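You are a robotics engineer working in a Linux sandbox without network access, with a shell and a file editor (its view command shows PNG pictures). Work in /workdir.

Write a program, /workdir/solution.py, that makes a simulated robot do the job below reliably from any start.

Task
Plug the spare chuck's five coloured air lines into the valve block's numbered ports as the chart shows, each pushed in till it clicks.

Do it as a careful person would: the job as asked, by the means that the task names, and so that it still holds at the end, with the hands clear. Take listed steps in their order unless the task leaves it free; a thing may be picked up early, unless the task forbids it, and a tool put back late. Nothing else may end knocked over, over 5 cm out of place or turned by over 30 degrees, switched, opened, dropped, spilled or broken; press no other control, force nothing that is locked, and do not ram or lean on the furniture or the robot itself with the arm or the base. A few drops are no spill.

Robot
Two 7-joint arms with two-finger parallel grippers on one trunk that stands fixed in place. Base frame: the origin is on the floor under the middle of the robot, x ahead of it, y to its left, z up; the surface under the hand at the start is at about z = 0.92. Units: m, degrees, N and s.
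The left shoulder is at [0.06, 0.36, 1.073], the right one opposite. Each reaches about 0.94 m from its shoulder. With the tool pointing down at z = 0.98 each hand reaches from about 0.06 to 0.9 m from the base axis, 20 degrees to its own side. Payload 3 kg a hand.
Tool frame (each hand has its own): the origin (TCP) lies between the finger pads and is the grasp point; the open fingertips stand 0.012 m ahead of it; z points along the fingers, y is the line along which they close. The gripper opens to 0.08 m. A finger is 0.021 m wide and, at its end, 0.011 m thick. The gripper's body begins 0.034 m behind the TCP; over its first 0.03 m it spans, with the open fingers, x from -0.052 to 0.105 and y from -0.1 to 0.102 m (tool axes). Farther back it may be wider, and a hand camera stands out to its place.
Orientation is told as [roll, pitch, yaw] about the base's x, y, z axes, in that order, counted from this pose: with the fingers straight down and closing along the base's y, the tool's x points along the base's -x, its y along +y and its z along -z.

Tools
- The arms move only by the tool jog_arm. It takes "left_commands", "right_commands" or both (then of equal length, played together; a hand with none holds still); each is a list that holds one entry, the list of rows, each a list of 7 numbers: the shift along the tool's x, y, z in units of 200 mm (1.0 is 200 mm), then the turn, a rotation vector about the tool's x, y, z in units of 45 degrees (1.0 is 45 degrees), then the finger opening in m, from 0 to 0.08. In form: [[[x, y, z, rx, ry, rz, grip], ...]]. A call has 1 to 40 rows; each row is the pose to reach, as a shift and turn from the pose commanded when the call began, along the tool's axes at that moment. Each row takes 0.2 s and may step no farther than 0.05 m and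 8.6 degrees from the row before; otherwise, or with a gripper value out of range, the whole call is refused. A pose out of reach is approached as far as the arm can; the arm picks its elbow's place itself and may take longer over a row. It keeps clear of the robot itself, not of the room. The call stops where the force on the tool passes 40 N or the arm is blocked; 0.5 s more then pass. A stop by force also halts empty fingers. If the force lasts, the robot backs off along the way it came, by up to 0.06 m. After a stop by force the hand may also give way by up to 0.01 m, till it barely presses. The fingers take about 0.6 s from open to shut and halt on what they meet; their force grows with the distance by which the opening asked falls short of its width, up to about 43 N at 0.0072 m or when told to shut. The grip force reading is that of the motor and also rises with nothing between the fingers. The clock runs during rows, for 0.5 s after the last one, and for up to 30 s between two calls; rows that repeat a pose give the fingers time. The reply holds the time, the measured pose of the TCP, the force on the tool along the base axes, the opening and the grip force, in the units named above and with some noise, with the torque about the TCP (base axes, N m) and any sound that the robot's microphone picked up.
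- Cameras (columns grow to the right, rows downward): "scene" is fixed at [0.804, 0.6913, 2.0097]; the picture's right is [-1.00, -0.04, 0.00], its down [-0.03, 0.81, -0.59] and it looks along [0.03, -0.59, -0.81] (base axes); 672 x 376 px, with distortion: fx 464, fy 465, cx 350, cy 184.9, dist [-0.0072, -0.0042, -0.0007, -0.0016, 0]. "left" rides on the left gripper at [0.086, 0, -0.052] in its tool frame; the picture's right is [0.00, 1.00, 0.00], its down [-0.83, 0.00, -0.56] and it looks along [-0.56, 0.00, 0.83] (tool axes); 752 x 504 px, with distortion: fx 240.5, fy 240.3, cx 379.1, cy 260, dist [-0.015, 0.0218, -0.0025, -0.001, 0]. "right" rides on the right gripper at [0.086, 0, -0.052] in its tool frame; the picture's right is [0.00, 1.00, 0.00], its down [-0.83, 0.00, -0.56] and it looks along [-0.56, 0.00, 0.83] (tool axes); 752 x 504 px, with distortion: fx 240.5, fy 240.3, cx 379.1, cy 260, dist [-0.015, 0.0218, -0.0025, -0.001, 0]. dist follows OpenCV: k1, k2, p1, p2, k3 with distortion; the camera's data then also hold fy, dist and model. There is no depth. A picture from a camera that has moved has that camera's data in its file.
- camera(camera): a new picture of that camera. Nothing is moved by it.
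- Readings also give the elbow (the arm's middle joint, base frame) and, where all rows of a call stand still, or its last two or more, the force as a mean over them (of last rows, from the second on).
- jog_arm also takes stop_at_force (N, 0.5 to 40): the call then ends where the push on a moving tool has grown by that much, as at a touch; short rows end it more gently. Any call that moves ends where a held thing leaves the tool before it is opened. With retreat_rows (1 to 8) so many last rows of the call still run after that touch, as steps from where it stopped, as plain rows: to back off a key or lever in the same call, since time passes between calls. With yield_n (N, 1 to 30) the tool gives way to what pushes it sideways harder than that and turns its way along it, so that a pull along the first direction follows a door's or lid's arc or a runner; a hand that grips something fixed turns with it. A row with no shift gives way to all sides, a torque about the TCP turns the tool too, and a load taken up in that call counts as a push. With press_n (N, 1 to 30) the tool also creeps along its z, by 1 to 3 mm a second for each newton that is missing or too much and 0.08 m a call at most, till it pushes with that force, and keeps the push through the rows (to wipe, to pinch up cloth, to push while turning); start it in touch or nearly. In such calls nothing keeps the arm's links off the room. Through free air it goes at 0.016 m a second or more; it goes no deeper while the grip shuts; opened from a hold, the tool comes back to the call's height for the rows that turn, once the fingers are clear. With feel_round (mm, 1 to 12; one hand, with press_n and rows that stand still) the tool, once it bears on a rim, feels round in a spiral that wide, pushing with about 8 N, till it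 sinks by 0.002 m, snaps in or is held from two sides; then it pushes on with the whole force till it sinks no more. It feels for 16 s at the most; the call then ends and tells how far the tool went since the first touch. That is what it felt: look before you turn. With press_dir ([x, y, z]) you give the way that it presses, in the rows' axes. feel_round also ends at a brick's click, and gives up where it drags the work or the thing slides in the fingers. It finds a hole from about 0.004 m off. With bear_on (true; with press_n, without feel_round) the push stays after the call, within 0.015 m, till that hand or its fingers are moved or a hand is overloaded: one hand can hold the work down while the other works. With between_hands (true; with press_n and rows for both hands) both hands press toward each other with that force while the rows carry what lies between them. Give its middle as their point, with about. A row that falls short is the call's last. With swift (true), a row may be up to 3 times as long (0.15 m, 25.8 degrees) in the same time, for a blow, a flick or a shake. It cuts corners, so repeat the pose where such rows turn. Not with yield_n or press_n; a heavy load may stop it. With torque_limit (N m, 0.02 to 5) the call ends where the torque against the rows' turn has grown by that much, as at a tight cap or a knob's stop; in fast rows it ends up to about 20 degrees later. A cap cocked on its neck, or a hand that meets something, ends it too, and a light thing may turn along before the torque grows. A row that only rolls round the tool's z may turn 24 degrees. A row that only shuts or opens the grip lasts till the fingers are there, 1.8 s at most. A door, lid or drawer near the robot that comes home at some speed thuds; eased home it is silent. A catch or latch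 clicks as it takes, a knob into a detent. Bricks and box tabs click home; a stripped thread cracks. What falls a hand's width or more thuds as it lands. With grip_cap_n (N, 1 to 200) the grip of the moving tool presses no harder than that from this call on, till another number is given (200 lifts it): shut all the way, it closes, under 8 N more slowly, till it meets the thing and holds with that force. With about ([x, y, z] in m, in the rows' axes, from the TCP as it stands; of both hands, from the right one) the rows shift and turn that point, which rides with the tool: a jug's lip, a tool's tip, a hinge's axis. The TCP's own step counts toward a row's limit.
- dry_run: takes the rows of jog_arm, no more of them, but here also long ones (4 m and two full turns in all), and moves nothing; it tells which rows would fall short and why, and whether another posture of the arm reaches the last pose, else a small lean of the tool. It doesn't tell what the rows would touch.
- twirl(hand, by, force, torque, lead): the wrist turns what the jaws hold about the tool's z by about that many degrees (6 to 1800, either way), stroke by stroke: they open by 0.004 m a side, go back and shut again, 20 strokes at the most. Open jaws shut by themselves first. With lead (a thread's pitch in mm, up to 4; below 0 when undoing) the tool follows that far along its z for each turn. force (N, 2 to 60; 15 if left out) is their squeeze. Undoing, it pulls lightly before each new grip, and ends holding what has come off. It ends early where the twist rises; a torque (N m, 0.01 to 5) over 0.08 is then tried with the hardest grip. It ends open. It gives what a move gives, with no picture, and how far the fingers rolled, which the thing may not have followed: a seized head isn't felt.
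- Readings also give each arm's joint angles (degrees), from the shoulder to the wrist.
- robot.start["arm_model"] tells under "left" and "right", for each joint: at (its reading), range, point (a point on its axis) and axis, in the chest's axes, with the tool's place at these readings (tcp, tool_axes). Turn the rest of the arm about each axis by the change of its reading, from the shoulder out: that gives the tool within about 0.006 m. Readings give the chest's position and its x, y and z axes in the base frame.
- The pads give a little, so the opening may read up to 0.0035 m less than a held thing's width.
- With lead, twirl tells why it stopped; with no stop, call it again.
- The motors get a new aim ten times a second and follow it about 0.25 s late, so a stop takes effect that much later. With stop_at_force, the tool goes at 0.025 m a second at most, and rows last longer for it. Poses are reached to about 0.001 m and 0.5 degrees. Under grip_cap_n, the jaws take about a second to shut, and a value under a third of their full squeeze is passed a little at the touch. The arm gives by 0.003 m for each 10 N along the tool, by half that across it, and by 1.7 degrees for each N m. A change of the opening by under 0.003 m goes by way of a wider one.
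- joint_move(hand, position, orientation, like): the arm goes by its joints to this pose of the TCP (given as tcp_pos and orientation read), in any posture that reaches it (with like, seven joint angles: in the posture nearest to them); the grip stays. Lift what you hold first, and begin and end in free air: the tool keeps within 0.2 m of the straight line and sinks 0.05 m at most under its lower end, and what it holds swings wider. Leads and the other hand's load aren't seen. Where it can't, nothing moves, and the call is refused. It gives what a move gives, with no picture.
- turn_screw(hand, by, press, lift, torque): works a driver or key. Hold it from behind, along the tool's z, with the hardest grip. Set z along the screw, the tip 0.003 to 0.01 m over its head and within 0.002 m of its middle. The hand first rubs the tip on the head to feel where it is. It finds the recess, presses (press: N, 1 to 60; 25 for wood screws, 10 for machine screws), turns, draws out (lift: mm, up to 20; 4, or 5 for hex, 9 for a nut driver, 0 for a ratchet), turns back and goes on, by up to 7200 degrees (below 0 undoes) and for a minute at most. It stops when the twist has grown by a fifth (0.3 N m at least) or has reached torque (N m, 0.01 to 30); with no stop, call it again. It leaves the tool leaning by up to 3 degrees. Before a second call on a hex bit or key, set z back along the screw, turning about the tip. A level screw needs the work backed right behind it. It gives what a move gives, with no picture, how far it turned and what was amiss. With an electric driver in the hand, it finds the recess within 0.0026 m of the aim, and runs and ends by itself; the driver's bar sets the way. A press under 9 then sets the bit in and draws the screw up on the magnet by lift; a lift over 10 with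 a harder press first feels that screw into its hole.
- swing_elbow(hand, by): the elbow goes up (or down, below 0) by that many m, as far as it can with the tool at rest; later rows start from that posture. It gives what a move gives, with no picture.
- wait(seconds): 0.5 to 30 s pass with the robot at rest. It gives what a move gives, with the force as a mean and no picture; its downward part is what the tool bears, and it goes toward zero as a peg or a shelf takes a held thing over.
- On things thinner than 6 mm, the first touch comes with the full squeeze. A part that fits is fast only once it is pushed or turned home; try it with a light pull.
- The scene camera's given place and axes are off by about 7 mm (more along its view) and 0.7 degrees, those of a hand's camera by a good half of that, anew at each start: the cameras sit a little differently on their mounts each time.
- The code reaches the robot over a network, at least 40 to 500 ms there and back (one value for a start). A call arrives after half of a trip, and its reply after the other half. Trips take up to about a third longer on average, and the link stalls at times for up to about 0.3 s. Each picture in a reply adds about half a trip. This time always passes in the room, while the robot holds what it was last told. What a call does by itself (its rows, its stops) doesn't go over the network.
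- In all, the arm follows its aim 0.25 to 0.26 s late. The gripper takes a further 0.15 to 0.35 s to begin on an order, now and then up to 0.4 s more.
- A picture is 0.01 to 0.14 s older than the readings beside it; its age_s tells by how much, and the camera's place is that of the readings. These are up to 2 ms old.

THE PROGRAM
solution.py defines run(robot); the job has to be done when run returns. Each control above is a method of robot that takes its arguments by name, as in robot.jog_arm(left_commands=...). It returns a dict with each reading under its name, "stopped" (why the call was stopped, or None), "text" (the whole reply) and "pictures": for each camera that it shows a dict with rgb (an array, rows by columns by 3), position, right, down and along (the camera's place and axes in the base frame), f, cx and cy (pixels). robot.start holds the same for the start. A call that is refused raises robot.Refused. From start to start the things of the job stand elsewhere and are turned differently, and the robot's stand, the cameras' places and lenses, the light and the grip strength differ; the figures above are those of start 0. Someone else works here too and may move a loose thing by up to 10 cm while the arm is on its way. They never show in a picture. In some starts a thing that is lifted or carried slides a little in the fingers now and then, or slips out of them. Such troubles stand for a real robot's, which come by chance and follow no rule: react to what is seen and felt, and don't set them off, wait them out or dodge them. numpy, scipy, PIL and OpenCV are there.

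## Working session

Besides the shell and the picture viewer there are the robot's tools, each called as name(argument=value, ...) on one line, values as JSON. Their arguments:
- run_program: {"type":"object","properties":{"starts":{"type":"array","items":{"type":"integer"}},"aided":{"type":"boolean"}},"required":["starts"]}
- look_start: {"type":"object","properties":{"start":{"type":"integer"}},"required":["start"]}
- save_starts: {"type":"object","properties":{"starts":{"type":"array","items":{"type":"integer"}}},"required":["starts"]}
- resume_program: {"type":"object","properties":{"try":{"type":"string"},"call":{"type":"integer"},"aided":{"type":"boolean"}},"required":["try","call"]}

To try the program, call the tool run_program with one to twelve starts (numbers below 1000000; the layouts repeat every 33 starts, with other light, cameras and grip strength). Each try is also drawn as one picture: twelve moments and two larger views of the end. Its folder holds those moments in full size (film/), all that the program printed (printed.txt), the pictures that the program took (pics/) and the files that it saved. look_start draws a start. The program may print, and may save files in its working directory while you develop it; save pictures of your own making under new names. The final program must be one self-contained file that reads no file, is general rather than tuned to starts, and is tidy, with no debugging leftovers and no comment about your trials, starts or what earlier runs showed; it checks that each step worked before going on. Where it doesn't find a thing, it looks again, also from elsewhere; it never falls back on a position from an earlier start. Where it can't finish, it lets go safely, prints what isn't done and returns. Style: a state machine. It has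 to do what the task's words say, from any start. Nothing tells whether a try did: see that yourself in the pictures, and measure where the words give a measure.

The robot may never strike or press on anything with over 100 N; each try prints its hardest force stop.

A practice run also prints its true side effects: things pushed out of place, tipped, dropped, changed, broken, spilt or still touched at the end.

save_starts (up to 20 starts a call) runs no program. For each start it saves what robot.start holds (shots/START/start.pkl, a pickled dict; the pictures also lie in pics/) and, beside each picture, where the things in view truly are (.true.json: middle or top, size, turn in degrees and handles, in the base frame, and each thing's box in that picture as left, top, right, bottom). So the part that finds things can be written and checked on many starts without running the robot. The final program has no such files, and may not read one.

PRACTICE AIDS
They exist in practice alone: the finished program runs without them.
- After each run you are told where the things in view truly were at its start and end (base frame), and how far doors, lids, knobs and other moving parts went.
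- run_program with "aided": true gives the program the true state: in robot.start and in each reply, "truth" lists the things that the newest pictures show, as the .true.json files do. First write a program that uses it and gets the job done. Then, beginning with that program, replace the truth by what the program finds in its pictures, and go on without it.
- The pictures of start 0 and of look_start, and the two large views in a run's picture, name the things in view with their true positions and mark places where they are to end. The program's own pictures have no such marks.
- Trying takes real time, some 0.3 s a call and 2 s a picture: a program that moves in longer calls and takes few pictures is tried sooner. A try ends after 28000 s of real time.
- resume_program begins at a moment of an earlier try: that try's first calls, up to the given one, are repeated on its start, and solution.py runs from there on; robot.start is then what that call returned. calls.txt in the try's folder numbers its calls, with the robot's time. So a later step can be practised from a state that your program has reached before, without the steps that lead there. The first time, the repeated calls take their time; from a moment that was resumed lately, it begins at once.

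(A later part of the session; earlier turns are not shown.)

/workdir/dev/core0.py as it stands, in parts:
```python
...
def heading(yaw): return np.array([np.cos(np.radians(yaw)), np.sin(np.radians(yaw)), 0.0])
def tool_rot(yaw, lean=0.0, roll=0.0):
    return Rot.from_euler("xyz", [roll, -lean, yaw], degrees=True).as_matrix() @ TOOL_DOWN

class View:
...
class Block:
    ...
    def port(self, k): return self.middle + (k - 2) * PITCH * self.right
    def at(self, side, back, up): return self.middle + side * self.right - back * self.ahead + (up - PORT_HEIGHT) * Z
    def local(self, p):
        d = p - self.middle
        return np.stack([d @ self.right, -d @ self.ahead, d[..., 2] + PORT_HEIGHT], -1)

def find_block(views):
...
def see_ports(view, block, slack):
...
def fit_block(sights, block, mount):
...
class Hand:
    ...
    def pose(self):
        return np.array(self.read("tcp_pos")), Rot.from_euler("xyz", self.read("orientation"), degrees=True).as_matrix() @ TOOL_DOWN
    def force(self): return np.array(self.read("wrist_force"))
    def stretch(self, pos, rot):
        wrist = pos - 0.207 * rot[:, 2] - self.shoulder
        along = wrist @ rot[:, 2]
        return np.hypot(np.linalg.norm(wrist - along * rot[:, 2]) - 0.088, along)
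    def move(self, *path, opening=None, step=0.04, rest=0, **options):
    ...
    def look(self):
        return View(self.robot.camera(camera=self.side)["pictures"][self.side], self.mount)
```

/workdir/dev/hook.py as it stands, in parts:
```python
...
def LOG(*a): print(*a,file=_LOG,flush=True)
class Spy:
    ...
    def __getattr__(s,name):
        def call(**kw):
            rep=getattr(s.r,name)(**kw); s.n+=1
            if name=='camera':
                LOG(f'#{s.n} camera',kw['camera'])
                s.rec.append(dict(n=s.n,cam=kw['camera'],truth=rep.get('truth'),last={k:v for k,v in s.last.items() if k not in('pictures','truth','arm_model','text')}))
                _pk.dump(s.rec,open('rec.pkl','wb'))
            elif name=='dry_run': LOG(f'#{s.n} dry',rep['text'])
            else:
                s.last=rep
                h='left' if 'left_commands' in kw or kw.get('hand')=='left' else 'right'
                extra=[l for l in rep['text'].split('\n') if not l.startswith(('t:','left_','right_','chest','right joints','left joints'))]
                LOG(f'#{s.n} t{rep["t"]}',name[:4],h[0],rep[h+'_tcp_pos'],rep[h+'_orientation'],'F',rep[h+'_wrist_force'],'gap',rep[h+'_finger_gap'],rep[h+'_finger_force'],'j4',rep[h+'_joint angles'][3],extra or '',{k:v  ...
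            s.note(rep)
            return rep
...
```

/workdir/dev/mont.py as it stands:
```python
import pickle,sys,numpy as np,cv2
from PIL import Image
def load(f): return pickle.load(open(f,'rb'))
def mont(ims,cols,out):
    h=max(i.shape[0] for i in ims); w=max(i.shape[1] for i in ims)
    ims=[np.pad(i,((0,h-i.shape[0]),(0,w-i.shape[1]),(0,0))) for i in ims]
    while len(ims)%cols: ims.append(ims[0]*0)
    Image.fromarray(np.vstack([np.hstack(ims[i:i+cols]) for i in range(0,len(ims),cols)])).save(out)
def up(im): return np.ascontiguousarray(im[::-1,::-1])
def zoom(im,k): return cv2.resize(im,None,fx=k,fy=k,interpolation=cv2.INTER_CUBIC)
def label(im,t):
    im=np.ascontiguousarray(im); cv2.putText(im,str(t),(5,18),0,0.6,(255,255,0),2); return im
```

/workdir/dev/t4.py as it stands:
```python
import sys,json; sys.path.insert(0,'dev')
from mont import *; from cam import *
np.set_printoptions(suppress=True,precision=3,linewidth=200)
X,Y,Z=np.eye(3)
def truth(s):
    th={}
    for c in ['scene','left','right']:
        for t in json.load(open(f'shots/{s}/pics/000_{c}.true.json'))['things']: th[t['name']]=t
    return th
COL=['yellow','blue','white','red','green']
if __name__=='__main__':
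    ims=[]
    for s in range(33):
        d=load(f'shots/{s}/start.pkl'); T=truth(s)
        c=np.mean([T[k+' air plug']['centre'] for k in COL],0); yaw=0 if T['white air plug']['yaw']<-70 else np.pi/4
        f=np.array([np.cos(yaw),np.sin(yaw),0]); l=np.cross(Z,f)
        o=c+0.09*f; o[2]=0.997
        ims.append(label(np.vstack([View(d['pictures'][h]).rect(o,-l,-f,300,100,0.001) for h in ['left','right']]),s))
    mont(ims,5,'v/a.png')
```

```bash
cd /workdir; grep -n "stop" runs/007_start1/log.txt | grep -v "stops so far" | head -5; echo; sed -e "s/, *'stops so far[^']*'//; s/'stops so far[^']*'//" runs/007_start4/log.txt | cut -c1-420 | grep -v camera | head -120
```

```text
25:#19 t24.3 jog_ r [0.6462, 0.0148, 0.9351] [-0.1, -11.8, 41.2] F [-0.5, -0.4, 0.4] gap 0.0242 0.0 j4 102.3  {'stop_at_force': 6}
38:#27 t32.0 jog_ r [0.6764, 0.0966, 0.964] [0.2, -11.7, 44.9] F [-3.6, -2.8, 2.1] gap 0.0148 42.8 j4 79.7 ['heard: snap', "stopped in row 10 (right hand): the force on the tool changed by as much as was asked; the commanded pose now lies on the row's line, as far along as the tool got"] {'stop_at_force': 24}
49:#35 t42.0 jog_ r [0.6445, 0.0676, 0.9351] [0.1, -11.9, 46.7] F [-0.1, -1.3, 0.5] gap 0.0233 0.4 j4 94.5  {'stop_at_force': 6}

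#1 t2.3 jog_ l [0.2394, -0.0519, 1.1912] [0.0, -5.3, 0.1] F [-0.1, 0.7, -0.1] gap 0.0798 0.0 j4 124.0  
#3 t6.2 jog_ l [0.3788, 0.4215, 1.3004] [-0.5, 0.0, -0.2] F [-0.3, 0.8, 1.0] gap 0.0798 0.1 j4 119.4  
#4 t8.2 jog_ r [0.3838, -0.4413, 1.1701] [0.0, -5.1, -0.2] F [0.7, -0.5, -0.2] gap 0.08 0.1 j4 145.0  
#5 t10.0 jog_ r [0.3839, -0.4419, 1.0451] [0.0, -5.0, -0.2] F [-0.8, 0.9, 0.4] gap 0.08 0.1 j4 161.1  
cal 5 [ 0.4601 -0.439   0.9549] 0.14 [-0.0002  0.1159 -0.1414 -0.0981  2.7148  2.2141] [4.1493 4.2678 3.8903 9.5117] 0.02
#7 t12.3 jog_ r [0.39, -0.4605, 1.0192] [0.2, -5.0, 25.2] F [-0.9, 0.0, 0.3] gap 0.08 0.0 j4 161.2  
cal 5 [ 0.4622 -0.4366  0.9551] 0.09 [ 2.0032  1.3679  0.9427 -2.5443  4.5753  2.2807] [0.3075 0.5579 3.8135 8.7135] 0.04
#9 t15.3 jog_ r [0.3927, -0.4165, 1.0188] [-0.2, -5.0, -25.1] F [0.0, 0.1, 0.3] gap 0.08 0.1 j4 163.1  
cal 5 [ 0.4628 -0.4362  0.9549] 0.1 [ 0.9022  2.154   1.5569 -0.8412 10.4109  1.3005] [0.1373 0.2866 3.8523 8.5307] 0.1
#11 t17.7 jog_ r [0.3981, -0.4361, 1.0287] [17.8, -5.3, 0.1] F [0.5, -0.7, 0.2] gap 0.08 0.0 j4 157.5  
cal 4 [ 0.4629 -0.4363  0.9559] -0.14 [ 1.4708  2.7982  0.7721 -0.7219  7.8565  4.4543] [0.1263 0.1766 0.3601 3.9387] 0.1
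#13 t20.2 jog_ r [0.3982, -0.4359, 1.0295] [-18.0, -4.9, 0.1] F [0.1, -0.1, -0.6] gap 0.08 0.0 j4 163.0  
cal 4 [ 0.4629 -0.4363  0.9559] -0.07 [ 1.3901  2.7138  0.8108 -1.01    8.4022  3.5443] [0.1251 0.1523 0.1903 2.8122] 0.1
#15 t22.6 jog_ r [0.3924, -0.4359, 1.0302] [0.1, 14.9, 0.1] F [-0.7, -1.3, -0.5] gap 0.08 0.1 j4 148.2  
cal 3 [ 0.4629 -0.4363  0.9558] -0.0 [ 1.3078  2.7226  0.8501 -0.8874  8.5787  2.5727] [0.1202 0.151  0.1797 2.3436] 0.1
#17 t24.9 jog_ r [0.379, -0.3872, 0.995] [-0.2, -5.9, 1.1] F [0.8, -0.6, 1.3] gap 0.0239 0.1 j4 168.6  
#19 t28.9 jog_ r [0.3878, -0.3873, 0.9345] [-0.2, -5.9, 1.1] F [0.5, -0.4, 0.0] gap 0.0239 0.1 j4 171.1  {'stop_at_force': 6}
#21 t30.8 jog_ r [0.3877, -0.3873, 0.9345] [-0.2, -5.9, 1.1] F [0.1, 0.7, 0.2] gap 0.0146 37.5 j4 171.1  
    grasp blue [-5.3  0.3  7.5] 1.0016423294127774 90 [0.92, 0.934]
#23 t32.7 jog_ r [0.3886, -0.389, 0.9637] [-0.2, -5.9, 1.1] F [0.3, -0.6, -0.5] gap 0.0146 36.8 j4 169.4  
      moved blue air plug [0.393, -0.387, 0.927] -> [0.394, -0.389, 0.956] -89.0 90
    lift blue [-5.4  0.   7.7] 1.0016423294127774 90 [0.949, 0.963]
#25 t34.8 jog_ r [0.4211, -0.3604, 0.9643] [0.0, -6.2, 0.1] F [1.0, 0.7, 0.1] gap 0.014 37.0 j4 164.5  
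      moved blue air plug [0.394, -0.389, 0.956] -> [0.426, -0.36, 0.957] -90.0 91
    carry blue [-4.9  0.4  7.3] 0.0016423294127774029 91 [0.947, 0.966]
#27 t38.1 jog_ r [0.4469, -0.3601, 0.9635] [0.0, -5.6, 0.2] F [-1.7, 0.5, 0.0] gap 0.014 36.7 j4 159.7 ['heard: snap', "stopped in row 10 (right hand): the force on the tool changed by as much as was asked; the commanded pose now lies on the row's line, as far along as the tool got"] {'stop_at_force': 24}
      moved blue air plug [0.426, -0.36, 0.957] -> [0.452, -0.36, 0.956] -90.0 91
    push blue [-5.1  0.1  7.5] 0.0016423294127774029 91 [0.947, 0.965]
#29 t40.1 jog_ r [0.4469, -0.3601, 0.9635] [-0.1, -5.7, 0.1] F [1.0, 0.1, 0.0] gap 0.014 37.1 j4 159.8  
#30 t41.5 jog_ r [0.4467, -0.3601, 0.9633] [0.2, -6.2, 0.1] F [6.8, 0.7, -1.4] gap 0.014 37.1 j4 160.2  
#31 t43.3 jog_ r [0.4467, -0.3601, 0.9633] [0.2, -6.1, 0.1] F [0.3, -0.3, -0.2] gap 0.0237 0.1 j4 160.1  
#32 t44.5 jog_ r [0.4404, -0.3595, 1.0033] [0.2, -6.1, 0.1] F [0.3, -0.6, -0.4] gap 0.0237 0.1 j4 158.6  
RESULT blue True
#33 t45.9 jog_ r [0.3897, -0.323, 0.9952] [-0.2, -10.1, 1.9] F [-0.7, -0.1, 0.0] gap 0.0237 0.1 j4 169.5  
#35 t49.9 jog_ r [0.4004, -0.3239, 0.9342] [-0.1, -10.0, 2.0] F [0.2, -0.3, 0.0] gap 0.0237 0.1 j4 171.4  {'stop_at_force': 6}
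#37 t51.8 jog_ r [0.4004, -0.3239, 0.9342] [-0.1, -10.0, 2.0] F [0.5, -0.4, -0.4] gap 0.0145 37.0 j4 171.4  
    grasp yellow [-3.6 -0.1  7.2] 2.0016423294127774 90 [0.92, 0.934]
#39 t53.7 jog_ r [0.4002, -0.324, 0.9636] [-0.1, -10.0, 2.0] F [-0.3, 0.4, 0.1] gap 0.0145 36.6 j4 170.0  
      moved yellow air plug [0.404, -0.324, 0.927] -> [0.404, -0.324, 0.956] -88.0 90
    lift yellow [-3.8  0.   7.6] 2.0016423294127774 90 [0.949, 0.964]
#41 t56.9 jog_ r [0.4073, -0.3573, 0.9618] [0.2, -9.4, 2.5] F [-2.7, 4.4, -0.3] gap 0.0145 37.1 j4 168.9 [, 'stopped in row 6 (right hand): the force on the tool passed its limit at 45 N (the readings are from after the stop); the commanded pose is now the measured one'] 
      moved yellow air plug [0.404, -0.324, 0.956] -> [0.411, -0.357, 0.955] -87.0 90
      moved blue air plug [0.452, -0.36, 0.956] -> [0.451, -0.363, 0.956] -79.0 91
    carry yellow [-2.7  1.3  5.8] 3.0016423294127774 90 [0.949, 0.963]
#43 t59.2 jog_ r [0.4094, -0.3595, 0.9607] [0.1, -8.5, 3.4] F [-4.2, 7.5, 1.5] gap 0.0145 37.2 j4 168.0 [, "stopped in row 5 (right hand): the force on the tool changed by as much as was asked; the commanded pose now lies on the row's line, as far along as the tool got"] {'stop_at_force': 24}
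      moved yellow air plug [0.41, -0.356, 0.956] -> [0.413, -0.359, 0.954] -86.0 89
    push yellow [-3.6  0.5  6.7] 4.001642329412777 89 [0.946, 0.961]
#45 t61.1 jog_ r [0.4096, -0.3595, 0.9604] [0.1, -8.5, 3.4] F [-6.2, 7.0, 1.5] gap 0.0145 36.9 j4 168.1 [] 
#46 t62.6 jog_ r [0.4072, -0.3594, 0.9605] [-0.1, -10.0, 0.1] F [-3.6, 7.9, 1.2] gap 0.0145 36.8 j4 169.5 [] 
#47 t64.6 jog_ r [0.4068, -0.3589, 0.9607] [0.0, -9.9, 0.2] F [-2.1, 2.0, 0.5] gap 0.0232 0.1 j4 169.5 [] 
      moved yellow air plug [0.411, -0.359, 0.954] -> [0.412, -0.351, 0.927] -95.0 90
#48 t66.0 jog_ r [0.4016, -0.3602, 1.0004] [0.0, -10.0, -0.2] F [-0.1, 0.1, -0.6] gap 0.0237 0.0 j4 167.7 [] 
RESULT yellow False
#49 t67.6 jog_ r [0.3781, -0.4742, 0.995] [0.1, -12.0, 3.8] F [-0.4, 0.6, 0.5] gap 0.0237 0.1 j4 169.4 [] 
#51 t71.5 jog_ r [0.389, -0.4753, 0.9346] [0.1, -12.0, 3.8] F [-0.1, -0.7, 0.1] gap 0.0237 0.1 j4 171.2 [] {'stop_at_force': 6}
#53 t73.5 jog_ r [0.3889, -0.4753, 0.9347] [0.1, -12.0, 3.8] F [0.4, 0.0, -0.3] gap 0.0146 37.4 j4 171.2 [] 
    grasp red [-4.1  0.3  7.7] 4.001642329412777 91 [0.92, 0.935]
#55 t75.3 jog_ r [0.3894, -0.4743, 0.9637] [0.1, -12.0, 3.8] F [0.3, -0.2, 0.3] gap 0.0146 37.2 j4 169.8 [] 
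      moved red air plug [0.393, -0.475, 0.927] -> [0.393, -0.474, 0.956] -86.0 91
    lift red [-3.6  0.3  7.7] 4.001642329412777 91 [0.949, 0.963]
#57 t77.7 jog_ r [0.4212, -0.5138, 0.9622] [-0.2, -12.0, -0.3] F [0.0, -0.3, -0.6] gap 0.0146 37.3 j4 162.6 [] 
      moved red air plug [0.393, -0.474, 0.956] -> [0.425, -0.514, 0.955] -90.0 91
    carry red [-3.8 -0.2  7.2] 0.0016423294127774029 91 [0.947, 0.962]
#59 t81.1 jog_ r [0.4486, -0.512, 0.9634] [0.1, -11.4, -0.2] F [-4.9, 1.6, 3.0] gap 0.014 36.9 j4 157.9 ['heard: snap', "stopped in row 10 (right hand): the force on the tool changed by as much as was asked; the commanded pose now lies on the row's line, as far along as the tool got"] {'stop_at_force': 24}
      moved red air plug [0.425, -0.514, 0.955] -> [0.452, -0.512, 0.956] -90.0 91
    push red [-3.4  0.   7.4] 0.0016423294127774029 91 [0.946, 0.965]
#61 t83.0 jog_ r [0.4486, -0.512, 0.9634] [0.2, -11.4, -0.3] F [-4.4, 1.1, 2.3] gap 0.014 37.0 j4 157.9 [] 
#62 t84.4 jog_ r [0.4483, -0.5119, 0.9631] [-0.1, -12.4, -0.2] F [5.0, 0.3, -0.6] gap 0.014 36.8 j4 158.7 [] 
#63 t86.2 jog_ r [0.4484, -0.5119, 0.9632] [-0.1, -12.4, -0.2] F [0.7, -0.5, -0.5] gap 0.024 0.0 j4 158.6 [] 
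#64 t87.5 jog_ r [0.44, -0.5124, 1.0028] [-0.1, -12.3, -0.2] F [-0.2, -0.9, -0.6] gap 0.024 0.1 j4 157.7 [] 
RESULT red True
#65 t89.0 jog_ r [0.3686, -0.4242, 0.996] [0.1, -6.3, 6.9] F [0.1, 0.0, -0.4] gap 0.024 0.0 j4 169.4 [] 
#67 t93.0 jog_ r [0.3785, -0.4233, 0.9352] [0.2, -6.2, 6.9] F [-0.6, 0.3, -0.3] gap 0.024 0.0 j4 171.9 [] {'stop_at_force': 6}
#69 t94.9 jog_ r [0.3787, -0.4234, 0.9354] [0.1, -6.0, 6.9] F [0.0, -0.3, -0.1] gap 0.0147 37.0 j4 171.8 [] 
    grasp white [-4.3  0.4  8.4] 7.001642329412777 90 [0.92, 0.934]
#71 t96.8 jog_ r [0.3788, -0.4239, 0.9643] [0.1, -6.0, 6.9] F [1.6, 0.4, -0.3] gap 0.0147 37.2 j4 170.1 [] 
      moved white air plug [0.383, -0.423, 0.927] -> [0.383, -0.423, 0.956] -83.0 90
    lift white [-4.2  0.9  8.3] 7.001642329412777 90 [0.949, 0.963]
#73 t99.3 jog_ r [0.4208, -0.4742, 0.9621] [-0.1, -6.1, 0.0] F [-0.5, -0.5, -0.9] gap 0.0147 37.2 j4 161.5 [] 
      moved white air plug [0.383, -0.423, 0.956] -> [0.425, -0.474, 0.954] -90.0 91
    carry white [-4.2  0.2  8.1] 0.0016423294127774029 91 [0.947, 0.961]
#75 t102.7 jog_ r [0.4477, -0.4742, 0.9641] [0.1, -5.2, 0.0] F [-6.0, 0.6, 3.2] gap 0.0147 37.3 j4 156.4 ['heard: snap', "stopped in row 10 (right hand): the force on the tool changed by as much as was asked; the commanded pose now lies on the row's line, as far along as the tool got"] {'stop_at_force': 24}
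      moved yellow air plug [0.413, -0.351, 0.927] -> [0.421, -0.35, 0.927] -94.0 90
      moved white air plug [0.425, -0.474, 0.954] -> [0.452, -0.474, 0.956] -90.0 90
    push white [-4.3  0.2  8.1] 0.0016423294127774029 90 [0.949, 0.963]
#77 t104.6 jog_ r [0.4477, -0.4742, 0.9641] [0.1, -5.3, 0.0] F [-5.8, 1.2, 2.4] gap 0.0147 37.3 j4 156.4 [] 
#78 t106.0 jog_ r [0.4474, -0.4742, 0.9638] [-0.1, -6.3, 0.1] F [6.1, 0.7, -0.5] gap 0.0147 36.3 j4 157.3 [] 
#79 t107.8 jog_ r [0.4474, -0.4741, 0.9638] [-0.1, -6.3, 0.1] F [0.2, -0.4, -0.1] gap 0.0238 0.1 j4 157.2 [] 
#80 t109.1 jog_ r [0.4398, -0.4737, 1.0027] [-0.2, -6.3, 0.1] F [0.4, 0.3, -0.1] gap 0.0238 0.1 j4 156.1 [] 
RESULT white True
#81 t110.7 jog_ r [0.3743, -0.5381, 0.9931] [-0.1, -12.1, -4.0] F [0.6, -0.5, -0.3] gap 0.0238 0.0 j4 165.9 [] 
#83 t114.6 jog_ r [0.3864, -0.5394, 0.9344] [0.0, -12.1, -4.0] F [-0.1, -0.9, 1.0] gap 0.0238 0.0 j4 167.1 [] {'stop_at_force': 6}
#85 t116.5 jog_ r [0.3862, -0.5395, 0.9341] [0.0, -12.1, -4.0] F [-0.5, -0.6, -0.1] gap 0.0145 36.7 j4 167.1 [] 
    grasp green [-3.8 -0.5  7.1] -3.9983576705872226 90 [0.92, 0.935]
#87 t118.5 jog_ r [0.3862, -0.5406, 0.9632] [-0.1, -12.1, -4.0] F [0.2, 0.9, 0.9] gap 0.0145 36.9 j4 165.9 [] 
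      moved green air plug [0.39, -0.54, 0.927] -> [0.389, -0.541, 0.957] -94.0 90
    lift green [-2.8 -0.4  7.2] -3.9983576705872226 90 [0.949, 0.964]
#89 t122.0 jog_ r [0.4069, -0.4746, 0.9644] [-0.6, -12.1, -3.0] F [-2.8, -4.8, -0.4] gap 0.0145 37.0 j4 167.6 [, 'stopped in row 8 (right hand): the force on the tool passed its limit at 45 N (the readings are from after the stop); the commanded pose is now the measured one'] 
      moved white air plug [0.452, -0.474, 0.956] -> [0.451, -0.471, 0.956] -100.0 90
      moved green air plug [0.389, -0.541, 0.956] -> [0.41, -0.475, 0.958] -94.0 90
    carry green [-2.1 -2.4  6.4] -3.9983576705872226 90 [0.95, 0.965]
#91 t124.5 jog_ r [0.4096, -0.4731, 0.9633] [-0.4, -11.6, -3.5] F [-4.9, -9.5, -0.1] gap 0.0145 36.8 j4 167.0 [, "stopped in row 5 (right hand): the force on the tool changed by as much as was asked; the commanded pose now lies on the row's line, as far along as the tool got"] {'stop_at_force': 24}
      moved green air plug [0.409, -0.477, 0.958] -> [0.413, -0.473, 0.957] -94.0 90
    push green [-3.4  0.1  7.3] -3.9983576705872226 90 [0.949, 0.964]
#93 t126.5 jog_ r [0.4096, -0.4732, 0.9633] [-0.4, -11.6, -3.5] F [-5.5, -8.6, 1.0] gap 0.0145 37.3 j4 167.0 [] 
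#94 t128.0 jog_ r [0.4076, -0.4742, 0.9637] [-0.1, -12.3, 0.0] F [-1.6, -10.1, 1.1] gap 0.0145 37.0 j4 167.5 [] 
#95 t130.2 jog_ r [0.407, -0.4758, 0.9636] [-0.2, -12.3, -0.1] F [-0.6, -3.6, 0.8] gap 0.0232 0.0 j4 167.5 [] 
      moved green air plug [0.411, -0.474, 0.957] -> [0.409, -0.49, 0.928] -93.0 84
#96 t131.4 jog_ r [0.4033, -0.4722, 1.0036] [0.0, -12.1, 0.2] F [0.1, -0.7, 0.1] gap 0.0235 0.1 j4 165.5 [] 
      moved white air plug [0.45, -0.471, 0.956] -> [0.45, -0.474, 0.956] -92.0 91
RESULT green False
#97 t133.1 jog_ r [0.3886, -0.4355, 1.0449] [0.3, -5.1, 0.2] F [-0.1, 0.0, -0.4] gap 0.0801 0.1 j4 160.8 [] 
```

```bash
cd /workdir; ls runs/007_start4 runs/007_start4/pics | head -30; sed -e "s/, *'stops so far[^']*'//; s/'stops so far[^']*'//" runs/007_start25/log.txt | cut -c1-260 | grep -v camera | grep -E "RESULT|stopped|push|carry|grasp"; python -c "
import json
t=json.load(open('shots/4/pics/000_right.true.json'))
for x in t['things']: print(x)
"
```

```text
runs/007_start4:
calls.txt
film
film.png
log.txt
pics
printed.txt
rec.pkl
solution.py

runs/007_start4/pics:
000_left.json
000_left.png
000_right.json
000_right.png
000_scene.json
000_scene.png
002_left.json
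002_left.png
007_right.json
007_right.png
010_right.json
010_right.png
012_right.json
012_right.png
015_right.json
015_right.png
017_right.json
017_right.png
019_right.json
    grasp blue [-5.  -0.4  8.4] -3.3867700301067885 90 [0.92, 0.934]
    carry blue [-5.4  0.   8.6] -0.38677003010678845 90 [0.948, 0.962]
#27 t34.6 jog_ r [0.6414, 0.203, 0.9645] [-0.2, -11.6, 45.4] F [-1.2, -1.3, -0.1] gap 0.0145 44.7 j4 61.8 ['heard: snap', "stopped in row 10 (right hand): the force on the tool changed by as much as was asked; the commanded pose now lies on the row's line, as 
    push blue [-5.4  0.2  8.5] -0.38677003010678845 90 [0.949, 0.963]
RESULT blue True
#35 t45.1 jog_ r [0.5991, 0.2005, 0.9566] [-0.2, -12.1, 52.1] F [-1.9, -1.1, 2.8] gap 0.0235 0.0 j4 76.8 ["stopped in row 4 (right hand): the force on the tool changed by as much as was asked; the commanded pose now lies on the row's line, as far along as the 
    grasp yellow [-4.5  0.3 28.3] 6.6132299698932115 90 [0.92, 0.934]
#41 t51.5 jog_ r [0.6165, 0.1835, 0.9611] [1.6, -11.4, 47.7] F [-4.5, 2.8, 0.8] gap 0.0 0.0 j4 75.6 [, 'stopped in row 6 (right hand): the force on the tool passed its limit at 45 N (the readings are from after the stop); the commanded pose is now the measured
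    carry yellow [-5.1 24.  34.1] 11.613229969893212 90 [0.92, 0.934]
#45 t56.2 jog_ r [0.6006, 0.1994, 0.96] [-0.2, -12.1, 56.9] F [-1.1, -0.8, 1.7] gap 0.0238 0.1 j4 76.3 [, "stopped in row 4 (right hand): the force on the tool changed by as much as was asked; the commanded pose now lies on the row's line, as far along as the 
    grasp yellow [-4.7  1.6 31.9] 10.613229969893212 90 [0.92, 0.934]
#51 t62.7 jog_ r [0.6171, 0.1845, 0.9643] [2.0, -11.8, 48.0] F [-5.1, 3.9, -1.4] gap 0.0 0.0 j4 75.5 [, 'stopped in row 6 (right hand): the force on the tool passed its limit at 44 N (the readings are from after the stop); the commanded pose is now the measure
    carry yellow [-4.  23.7 37.3] 10.613229969893212 90 [0.92, 0.934]
#55 t68.2 jog_ r [0.6017, 0.1991, 0.9512] [-0.6, -12.0, 55.9] F [-1.2, -0.9, 1.4] gap 0.024 0.1 j4 76.6 [, "stopped in row 5 (right hand): the force on the tool changed by as much as was asked; the commanded pose now lies on the row's line, as far along as the
    grasp yellow [-4.3  2.5 23. ] 10.613229969893212 90 [0.92, 0.934]
    carry yellow [-2.6 66.5 36.1] 10.613229969893212 90 [0.92, 0.934]
    grasp red [-2.6  0.3  7.6] 5.6132299698932115 90 [0.92, 0.934]
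    carry red [-2.5  0.3  7.1] 0.6132299698932115 90 [0.948, 0.963]
#73 t88.0 jog_ r [0.7505, 0.097, 0.9636] [0.1, -13.8, 45.4] F [-0.8, -0.9, 0.3] gap 0.0146 44.0 j4 55.0 ['heard: snap', "stopped in row 10 (right hand): the force on the tool changed by as much as was asked; the commanded pose now lies on the row's line, as fa
    push red [-2.5  0.3  7.6] 0.6132299698932115 90 [0.949, 0.963]
RESULT red True
    grasp white [-3.6  0.5  8.5] 5.6132299698932115 90 [0.92, 0.934]
    carry white [-3.2 -0.5  8.6] 0.6132299698932115 90 [0.948, 0.962]
#89 t107.8 jog_ r [0.7231, 0.1236, 0.9645] [0.3, -11.5, 45.4] F [-7.3, -4.1, 2.7] gap 0.0146 44.1 j4 54.5 ['heard: snap', "stopped in row 10 (right hand): the force on the tool changed by as much as was asked; the commanded pose now lies on the row's line, as 
    push white [-3.7 -0.4  8.5] 0.6132299698932115 89 [0.949, 0.963]
RESULT white True
    grasp green [-3.  -0.5  7.3] -4.3867700301067885 91 [0.92, 0.934]
#103 t126.1 jog_ r [0.6967, 0.092, 0.9627] [-1.2, -11.7, 42.8] F [1.6, -5.4, 1.2] gap 0.0146 44.1 j4 75.0 [, 'stopped in row 9 (right hand): the force on the tool passed its limit at 52 N (the readings are from after the stop); the commanded pose is now the me
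    carry green [-2.3 -0.9  6.7] -3.3867700301067885 90 [0.949, 0.964]
#105 t128.2 jog_ r [0.6992, 0.0939, 0.9632] [-1.6, -11.0, 42.5] F [-2.9, -7.2, 0.7] gap 0.0146 44.5 j4 72.8 [, "stopped in row 5 (right hand): the force on the tool changed by as much as was asked; the commanded pose now lies on the row's line, as far along as
    push green [-2.  -0.5  8.2] -3.3867700301067885 90 [0.948, 0.963]
RESULT green False
{'name': 'yellow air line', 'centre': [0.344, -0.273, 0.923], 'corners': [[0.415, -0.234, 0.928], [0.326, -0.228, 0.922], [0.313, -0.316, 0.922], [0.382, -0.325, 0.927]], 'top_z': 0.928, 'box': [516, 37, 611, 138]}
{'name': 'yellow air plug', 'centre': [0.404, -0.324, 0.927], 'size': [0.016, 0.014, 0.046], 'yaw': -88.0, 'tilt': 90, 'foot_top_z': [0.92, 0.934], 'box': [506, 112, 521, 148]}
{'name': 'blue air line', 'centre': [0.329, -0.294, 0.923], 'corners': [[0.415, -0.221, 0.928], [0.324, -0.224, 0.922], [0.297, -0.37, 0.922], [0.371, -0.388, 0.927]], 'top_z': 0.928, 'box': [475, 20, 616, 138]}
{'name': 'blue air plug', 'centre': [0.393, -0.388, 0.927], 'size': [0.016, 0.014, 0.046], 'yaw': -89.0, 'tilt': 90, 'foot_top_z': [0.92, 0.934], 'box': [467, 103, 481, 139]}
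{'name': 'white air line', 'centre': [0.315, -0.311, 0.923], 'corners': [[0.415, -0.208, 0.928], [0.318, -0.215, 0.922], [0.283, -0.418, 0.922], [0.361, -0.426, 0.927]], 'top_z': 0.928, 'box': [449, -7, 629, 138]}
{'name': 'white air plug', 'centre': [0.383, -0.423, 0.927], 'size': [0.016, 0.014, 0.046], 'yaw': -84.0, 'tilt': 90, 'foot_top_z': [0.92, 0.934], 'box': [444, 95, 457, 133]}
{'name': 'red air line', 'centre': [0.307, -0.326, 0.923], 'corners': [[0.415, -0.195, 0.928], [0.304, -0.2, 0.922], [0.273, -0.445, 0.922], [0.371, -0.475, 0.927]], 'top_z': 0.928, 'box': [416, -21, 653, 138]}
{'name': 'red air plug', 'centre': [0.393, -0.473, 0.927], 'size': [0.016, 0.014, 0.046], 'yaw': -86.0, 'tilt': 90, 'foot_top_z': [0.92, 0.934], 'box': [411, 104, 422, 139]}
{'name': 'green air line', 'centre': [0.297, -0.345, 0.923], 'corners': [[0.415, -0.182, 0.928], [0.291, -0.196, 0.922], [0.273, -0.509, 0.922], [0.368, -0.538, 0.927]], 'top_z': 0.928, 'box': [371, -36, 667, 138]}
{'name': 'green air plug', 'centre': [0.39, -0.54, 0.927], 'size': [0.016, 0.014, 0.046], 'yaw': -94.0, 'tilt': 90, 'foot_top_z': [0.92, 0.934], 'box': [366, 101, 377, 137]}
{'name': 'port chart', 'centre': [0.36, -0.048, 0.987], 'size': [0.21, 0.097, 0.134], 'yaw': -116.0, 'tilt': 0, 'foot_top_z': [0.92, 1.054], 'box': [635, -89, 983, 159]}
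{'name': 'hex key', 'centre': [0.56, -0.56, 0.922], 'size': [0.095, 0.036, 0.005], 'yaw': -80.0, 'tilt': 0, 'foot_top_z': [0.92, 0.925], 'handles': [[0.543, -0.553, 0.922]], 'box': [337, 210, 387, 236]}
{'name': 'nail brush', 'centre': [0.56, -0.41, 0.937], 'size': [0.095, 0.036, 0.034], 'yaw': -90.0, 'tilt': 0, 'foot_top_z': [0.92, 0.954], 'box': [417, 216, 471, 238]}
{'name': 'finished parts tray', 'centre': [0.64, -0.1, 0.935], 'size': [0.24, 0.17, 0.03], 'yaw': -90.0, 'tilt': 0, 'foot_top_z': [0.92, 0.95], 'box': [515, 218, 690, 297]}
{'name': 'air supply valve', 'centre': [0.656, -0.691, 0.982], 'handles': [[0.655, -0.691, 0.989]], 'moves': 'turns', 'axis': [0.0, 0.0, -1.0], 'pivot': [0.655, -0.691, 0.97], 'now': 90.0, 'shut_open': [0.0, 90.0], 'box': [288, 272, 304, 295]}
{'name': 'sponge', 'centre': [0.65, -0.54, 0.936], 'corners': [[0.684, -0.582, 0.923], [0.676, -0.493, 0.923], [0.616, -0.498, 0.937], [0.624, -0.587, 0.949]], 'top_z': 0.952, 'box': [348, 248, 398, 283]}
```

View /workdir/runs/007_start4/film.png

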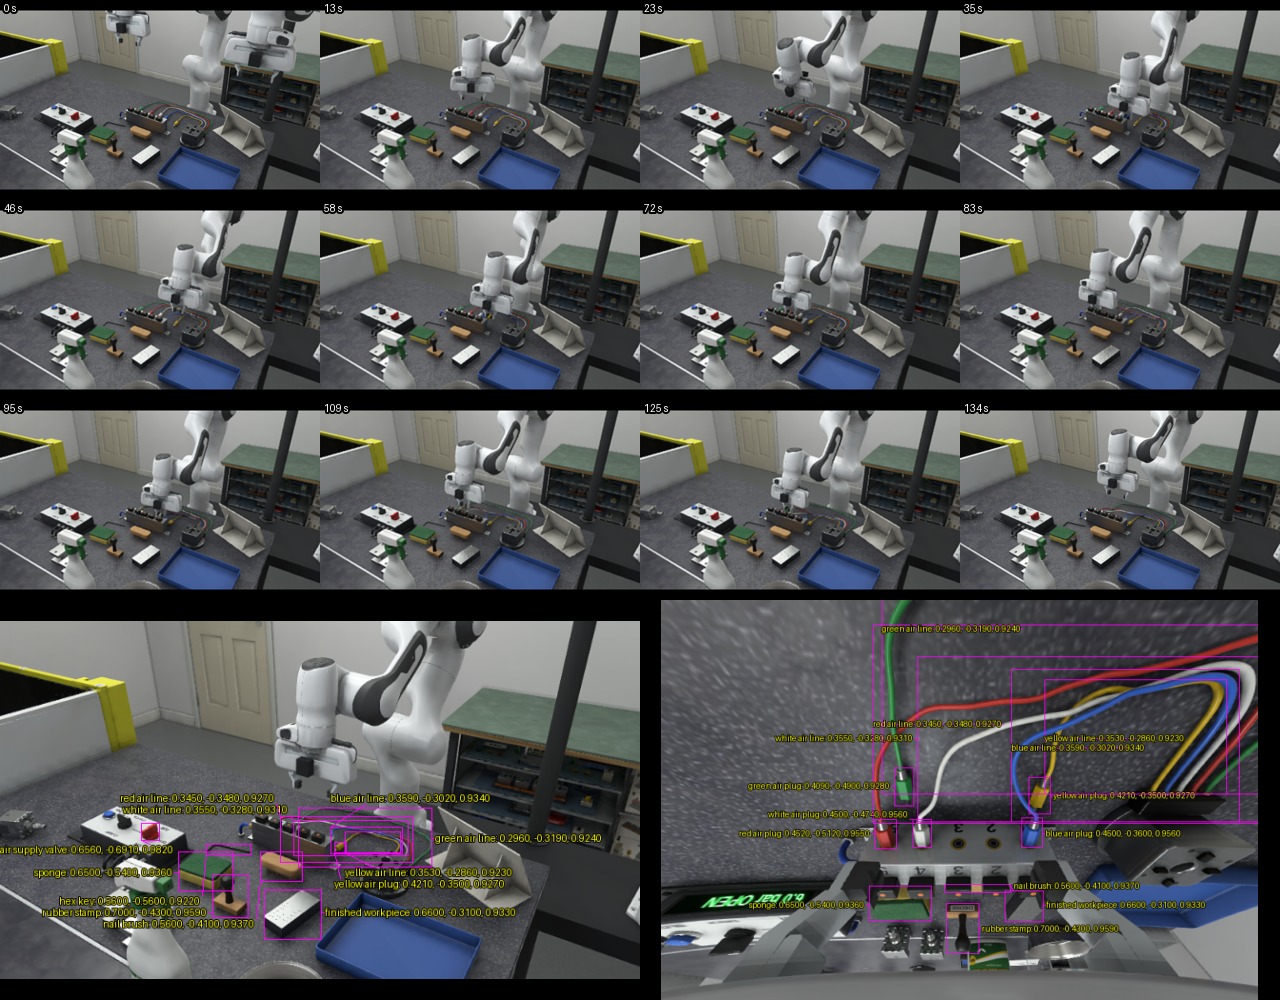

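```bash
cd /workdir; python - <<'E'
import sys; sys.path.insert(0,'dev')
from t4 import *
import pickle
B=pickle.load(open('dev/blocks.pkl','rb'))
print(type(B), B[0] if isinstance(B,(list,dict)) else '')
E
sed -i "s/if not l.startswith(('t:','left_'/if not l.startswith(('t:','stops so far','left_'/" dev/hook.py; grep -n "stops so far" runs/007_start4/log.txt | head -1 | cut -c1-400
cat > dev/e5.py <<'E'

def run(robot):
    a=Hand(robot,'right'); b=Hand(robot,'left')
    block=find_block([View(robot.start['pictures'][h]) for h in ('left','right')])
    b.move((np.array([0.38,0.42,1.3]),tool_rot(0)))
    mid=(a.stretch(block.at(0,0.05,0.1),tool_rot(block.yaw,10)))
    L=15 if mid>0.45 else 5
    sights=[]
    a.move((block.at(0,0.075,0.25),tool_rot(block.yaw,L)))
    for i,(side,back,up,yaw,lean,roll) in enumerate([(0,.075,.125,0,L,0),(0.02,.07,.10,25,L,0),(-0.02,.07,.10,-25,L,0),(0,.065,.11,0,L,18),(0,.065,.11,0,L,-18),(0,.07,.11,0,L-20,0)]):
        a.move((block.at(side,back,up),tool_rot(block.yaw+yaw,lean,roll)),rest=1)
        v=a.look(); s=see_ports(v,block,0.015 if i<2 else 0.005); sights+=s
        block,a.mount,spread,rms=fit_block(sights,block,a.mount)
    def T(c): return robot.truth[c+' air plug']
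    def err(p,R):
        q,Q=a.pose(); return np.round((block.local(q)-block.local(p))*1000,1), np.round(Rot.from_matrix(Q@R.T).as_rotvec(degrees=True),1)
    def Fl(): f=a.force(); return np.round([f@block.right,-f@block.ahead,f[2]],1)
    def settle(p,R,tag):
        for i in range(3):
            LOG('  settle',tag,*err(p,R))
            if np.linalg.norm(a.pose()[0]-p)<0.0004: break
            a.aim=a.pose(); a.move((p,R),rest=1)
    c,k='white',3
    t=T(c); yaw=t['yaw']+90; f=heading(yaw); g=np.array(t['centre'])-0.0045*f+0.008*Z
    lean=12; R=tool_rot(yaw,lean)
    a.move((np.array([*g[:2],block.bench+0.075])-0.01*f,R),opening=0.024,rest=1)
    a.move((g+0.02*Z,R),(g,R),step=0.015,stop_at_force=6,rest=1)
    settle(g,R,'grasp')
    a.move(opening=0.0)
    R2=tool_rot(block.yaw,lean); end=block.port(k)-0.0145*block.ahead+0.008*Z
    st=end-0.02*block.ahead
    a.move((g+0.055*Z,R),(st+0.026*Z,R2),(st,R2),step=0.015,rest=1); R=R2
    LOG('  err',*err(st,R)); a.move(rest=3); LOG('  err',*err(st,R))
    for dx,dz in [(0,0),(1,0),(-1,0),(0,1),(0,-1),(2,0),(-2,0),(0,2),(0,-2),(3,0),(0,3),(0,-3),(4,0),(0,4),(0,-4),(6,0)]:
        o=dx*0.001*block.right+dz*0.001*Z
        a.move((st+o,R),rest=1); settle(st+o,R,'pre')
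        a.move((end+o-0.004*block.ahead,R),step=0.004,stop_at_force=10,rest=2)
        LOG('TRY',dx,dz,*err(end,R),'F',Fl(),a.reply['stopped'] and 'stopped','snap' in a.reply['text'])
        if 'snap' in a.reply['text']: break
        a.move((st+o,R),step=0.006)
    a.look()
E
cat dev/core0.py dev/e5.py dev/hook.py > solution.py
```

```text
<class 'dict'> (array([0.74 , 0.052, 0.997]), 0.7853981633974483)
58:#41 t56.9 jog_ r [0.4073, -0.3573, 0.9618] [0.2, -9.4, 2.5] F [-2.7, 4.4, -0.3] gap 0.0145 37.1 j4 168.9 ['stops so far: 1, the hardest at 45 N', 'stopped in row 6 (right hand): the force on the tool passed its limit at 45 N (the readings are from after the stop); the commanded pose is now the measured one'] 
```

run_program(starts=[1], aided=true)

```text
start 1: the program ran to its end; ended at 126 s after 111 calls; force stops 0; side effects: air white plug is still touched; picture: runs/008_start1/film.png
truly, at the start (base frame, m): yellow air line middle [0.556, 0.077, 0.923]; yellow air plug middle [0.646, 0.071, 0.927], turned -43.0 degrees; blue air line middle [0.545, 0.053, 0.923]; blue air plug middle [0.65, 0.018, 0.927], turned -49.0 degrees; white air line middle [0.55, 0.041, 0.923]; white air plug middle [0.691, 0.006, 0.927], turned -49.0 degrees; red air line middle [0.552, 0.025, 0.923]; red air plug middle [0.719, -0.019, 0.927], turned -51.0 degrees; green air line middle [0.559, 0.008, 0.923]; green air plug middle [0.759, -0.042, 0.927], turned -44.0 degrees; port chart middle [0.414, 0.262, 0.987], turned -7.0 degrees; finished parts tray middle [0.629, 0.417, 0.935], turned -45.0 degrees
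truly, at the end (base frame, m): yellow air line middle [0.556, 0.077, 0.923]; yellow air plug middle [0.646, 0.071, 0.927], turned -43.0 degrees; blue air line middle [0.558, 0.054, 0.923]; blue air plug middle [0.668, 0.03, 0.927], turned -45.0 degrees; white air line middle [0.593, 0.04, 0.934]; white air plug middle [0.752, 0.003, 0.957], turned -45.0 degrees; red air line middle [0.552, 0.025, 0.923]; red air plug middle [0.719, -0.019, 0.927], turned -51.0 degrees; green air line middle [0.559, 0.008, 0.923]; green air plug middle [0.759, -0.042, 0.927], turned -44.0 degrees; nail brush middle [0.792, 0.141, 0.937], turned -45.0 degrees; hex key middle [0.898, 0.035, 0.922], turned -35.0 degrees; sponge middle [0.948, 0.113, 0.936]; rubber stamp middle [0.905, 0.226, 0.959], turned -45.0 degrees; finished workpiece middle [0.792, 0.283, 0.933], turned 35.0 degrees; air supply valve middle [1.058, 0.011, 0.982], turned to 90.0 degrees (shut 0.0, open 90.0)
truly, parts that move: air supply valve turns from 0 (shut) to 90 (open) degrees: 90 at the start, 90 to 90 on the way, 90 at the end
```

```bash
cd /workdir; grep -E "TRY|settle|err" runs/008_start1/log.txt | cut -c1-200
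```

```text
  settle grasp [-0.4  0.5 -0.1] [-0.1  0.1  0.1]
  settle grasp [ 0.1 -0.3  0.5] [-0.1  0.1  0.1]
  settle grasp [ 0.1 -0.5 -0.2] [ 0.2 -0.1 -0.2]
  err [ 0.3  0.2 -0.4] [-0.2 -0.2 -0.2]
  err [ 0.2  0.1 -0.2] [-0.2 -0.2 -0.2]
  settle pre [ 0.2  0.1 -0.3] [-0.2 -0.2 -0.2]
TRY 0 0 [ 0.2 12.2 -0.6] [-0.2 -0.2 -0.2] F [ 0.2  0.9 -0.6] stopped False
  settle pre [-0.6 -0.2  0.1] [0.1 0.2 0.2]
  settle pre [ 0.4 -0.   0.1] [0.1 0.2 0.2]
TRY 1 0 [ 0.   6.9 -0.7] [-0.1  0.1  0.2] F [-3.5  9.3  0.5] None False
  settle pre [ 0.2 -1.   0.9] [ 0.1 -0.3 -0.1]
  settle pre [ 0.4  0.1 -0.1] [-0.2  0.1 -0.1]
  settle pre [ 0.3  0.1 -0.1] [-0.2  0.1 -0.1]
TRY -1 0 [ 0.1  7.  -0.4] [-0.4  0.2 -0.2] F [0.1 8.4 0.9] None False
  settle pre [ 0.3  0.9 -0.9] [0.1 0.3 0.2]
  settle pre [ 0.1  0.7 -0.2] [-0.2 -0.1 -0.3]
  settle pre [ 0.2 -0.1  0.5] [ 0.2 -0.1  0.1]
TRY 0 1 [ 0.1  7.  -0.4] [-0.2  0.4  0.1] F [-0.1  9.2 -2. ] None False
  settle pre [ 0.2 -0.8 -0.1] [ 0.1 -0.   0.1]
  settle pre [-1.  -0.1  0. ] [ 0.1 -0.   0.1]
  settle pre [0.5 0.1 0. ] [ 0.1 -0.   0.1]
TRY 0 -1 [-0.1  6.4 -0.4] [-0.4  0.1 -0.4] F [-0.1  0.1 -0.2] stopped False
  settle pre [-0.2  0.1 -1. ] [-0.3  0.   0.2]
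  settle pre [0.9 0.4 0.3] [ 0.2  0.2 -0.2]
  settle pre [-0.4 -0.3  0.6] [-0.1 -0.2 -0.2]
TRY 2 0 [ 2.9 14.7 -0.4] [0.1 0.3 0.2] F [-0.4  1.8  0.6] stopped False
  settle pre [-0.4 -1.4 -0.1] [ 0.1 -0.4  0.2]
  settle pre [-0.5  0.5 -0.3] [-0.3  0.  -0.3]
  settle pre [ 0.2 -0.5  0.1] [ 0.4 -0.   0.2]
TRY -2 0 [-0.2  7.  -0.6] [-0.5  0.2 -0.5] F [2.3 7.8 0.5] None False
  settle pre [-0.8  0.7  0. ] [-0.3  0.  -0.3]
  settle pre [ 0.3 -0.7 -0.1] [0.1 0.3 0.2]
  settle pre [0.2 0.4 1.1] [ 0.1 -0.4 -0.3]
TRY 0 2 [-0.1  6.3 -0.2] [-0.5  0.2  0.1] F [ 0.5  0.5 -0.3] stopped False
  settle pre [0.2 0.7 0.8] [-0.1 -0.1  0.1]
  settle pre [-0.1  0.6 -0.6] [0.2 0.2 0.1]
  settle pre [-0.2 -0.3  0.4] [-0.   0.  -0.2]
TRY 0 -2 [-0.3 13.8 -1.8] [-0.   0.  -0.2] F [-0.6  1.1  0.7] stopped False
  settle pre [ 0.8 -0.6 -0.6] [-0.  -0.   0.3]
  settle pre [-0.1  0.4  0.5] [-0.  -0.   0.3]
  settle pre [-0.4 -0.6 -0.6] [-0.   0.  -0.2]
TRY 3 0 [ 3.  14.7 -1.5] [-0.   0.  -0.2] F [-1.1  0.7  0.8] stopped False
  settle pre [ 0.4 -0.9  1.3] [-0.  -0.   0.3]
  settle pre [ 0.5  0.7 -0.6] [-0.   0.   0.2]
  settle pre [-0.5  0.1 -0.1] [-0.  -0.  -0.3]
TRY 0 3 [ 1.2 14.7  3.5] [-0.   0.   0.2] F [-0.9  1.6 -0.3] stopped False
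  settle pre [-0.7 -0.5  0.1] [-0.   0.   0.2]
  settle pre [-0.7 -0.5  0. ] [-0.  -0.  -0.3]
  settle pre [ 0.7 -0.   0.2] [-0.   0.   0.2]
TRY 0 -3 [ 0.2 14.7 -3.6] [-0.1  0.3  0.2] F [0.8 3.6 0.7] stopped False
  settle pre [-0.8 -0.2  0.1] [ 0.2 -0.1 -0.4]
  settle pre [ 0.2 -0.   0. ] [-0.2 -0.5  0.1]
TRY 4 0 [ 4.4 14.7 -1.4] [-0.2 -0.2  0.1] F [-1.1  2.3 -0.6] stopped False
  settle pre [-0.4 -0.4  1.3] [0.1 0.2 0.1]
  settle pre [-0.4 -0.4 -0.1] [0.1 0.2 0.1]
  settle pre [0.3 0.6 0.2] [ 0.1 -0.6  0.1]
TRY 0 4 [-0.2 14.7  4.7] [-0.2 -0.2 -0.4] F [ 0.9  1.3 -0.1] stopped False
  settle pre [ 0.1  0.4 -0.7] [0.1 0.1 0.1]
  settle pre [ 0.2  0.5 -0.8] [0.1 0.1 0.1]
  settle pre [ 0.  -0.7  0. ] [0.1 0.1 0.1]
TRY 0 -4 [-0.7 14.5 -3.3] [-0.2 -0.2 -0.4] F [ 0.   2.3 -0.9] stopped False
  settle pre [-0.5 -0.1  0.3] [0.1 0.2 0.1]
  settle pre [ 0.9 -0.  -0.9] [-0.3 -0.1  0.1]
  settle pre [-0.4  0.1  0.2] [0.1 0.2 0.1]
TRY 6 0 [ 6.9 14.7 -0.4] [-0.   0.1 -0. ] F [-0.2  0.8 -0.9] stopped False
```

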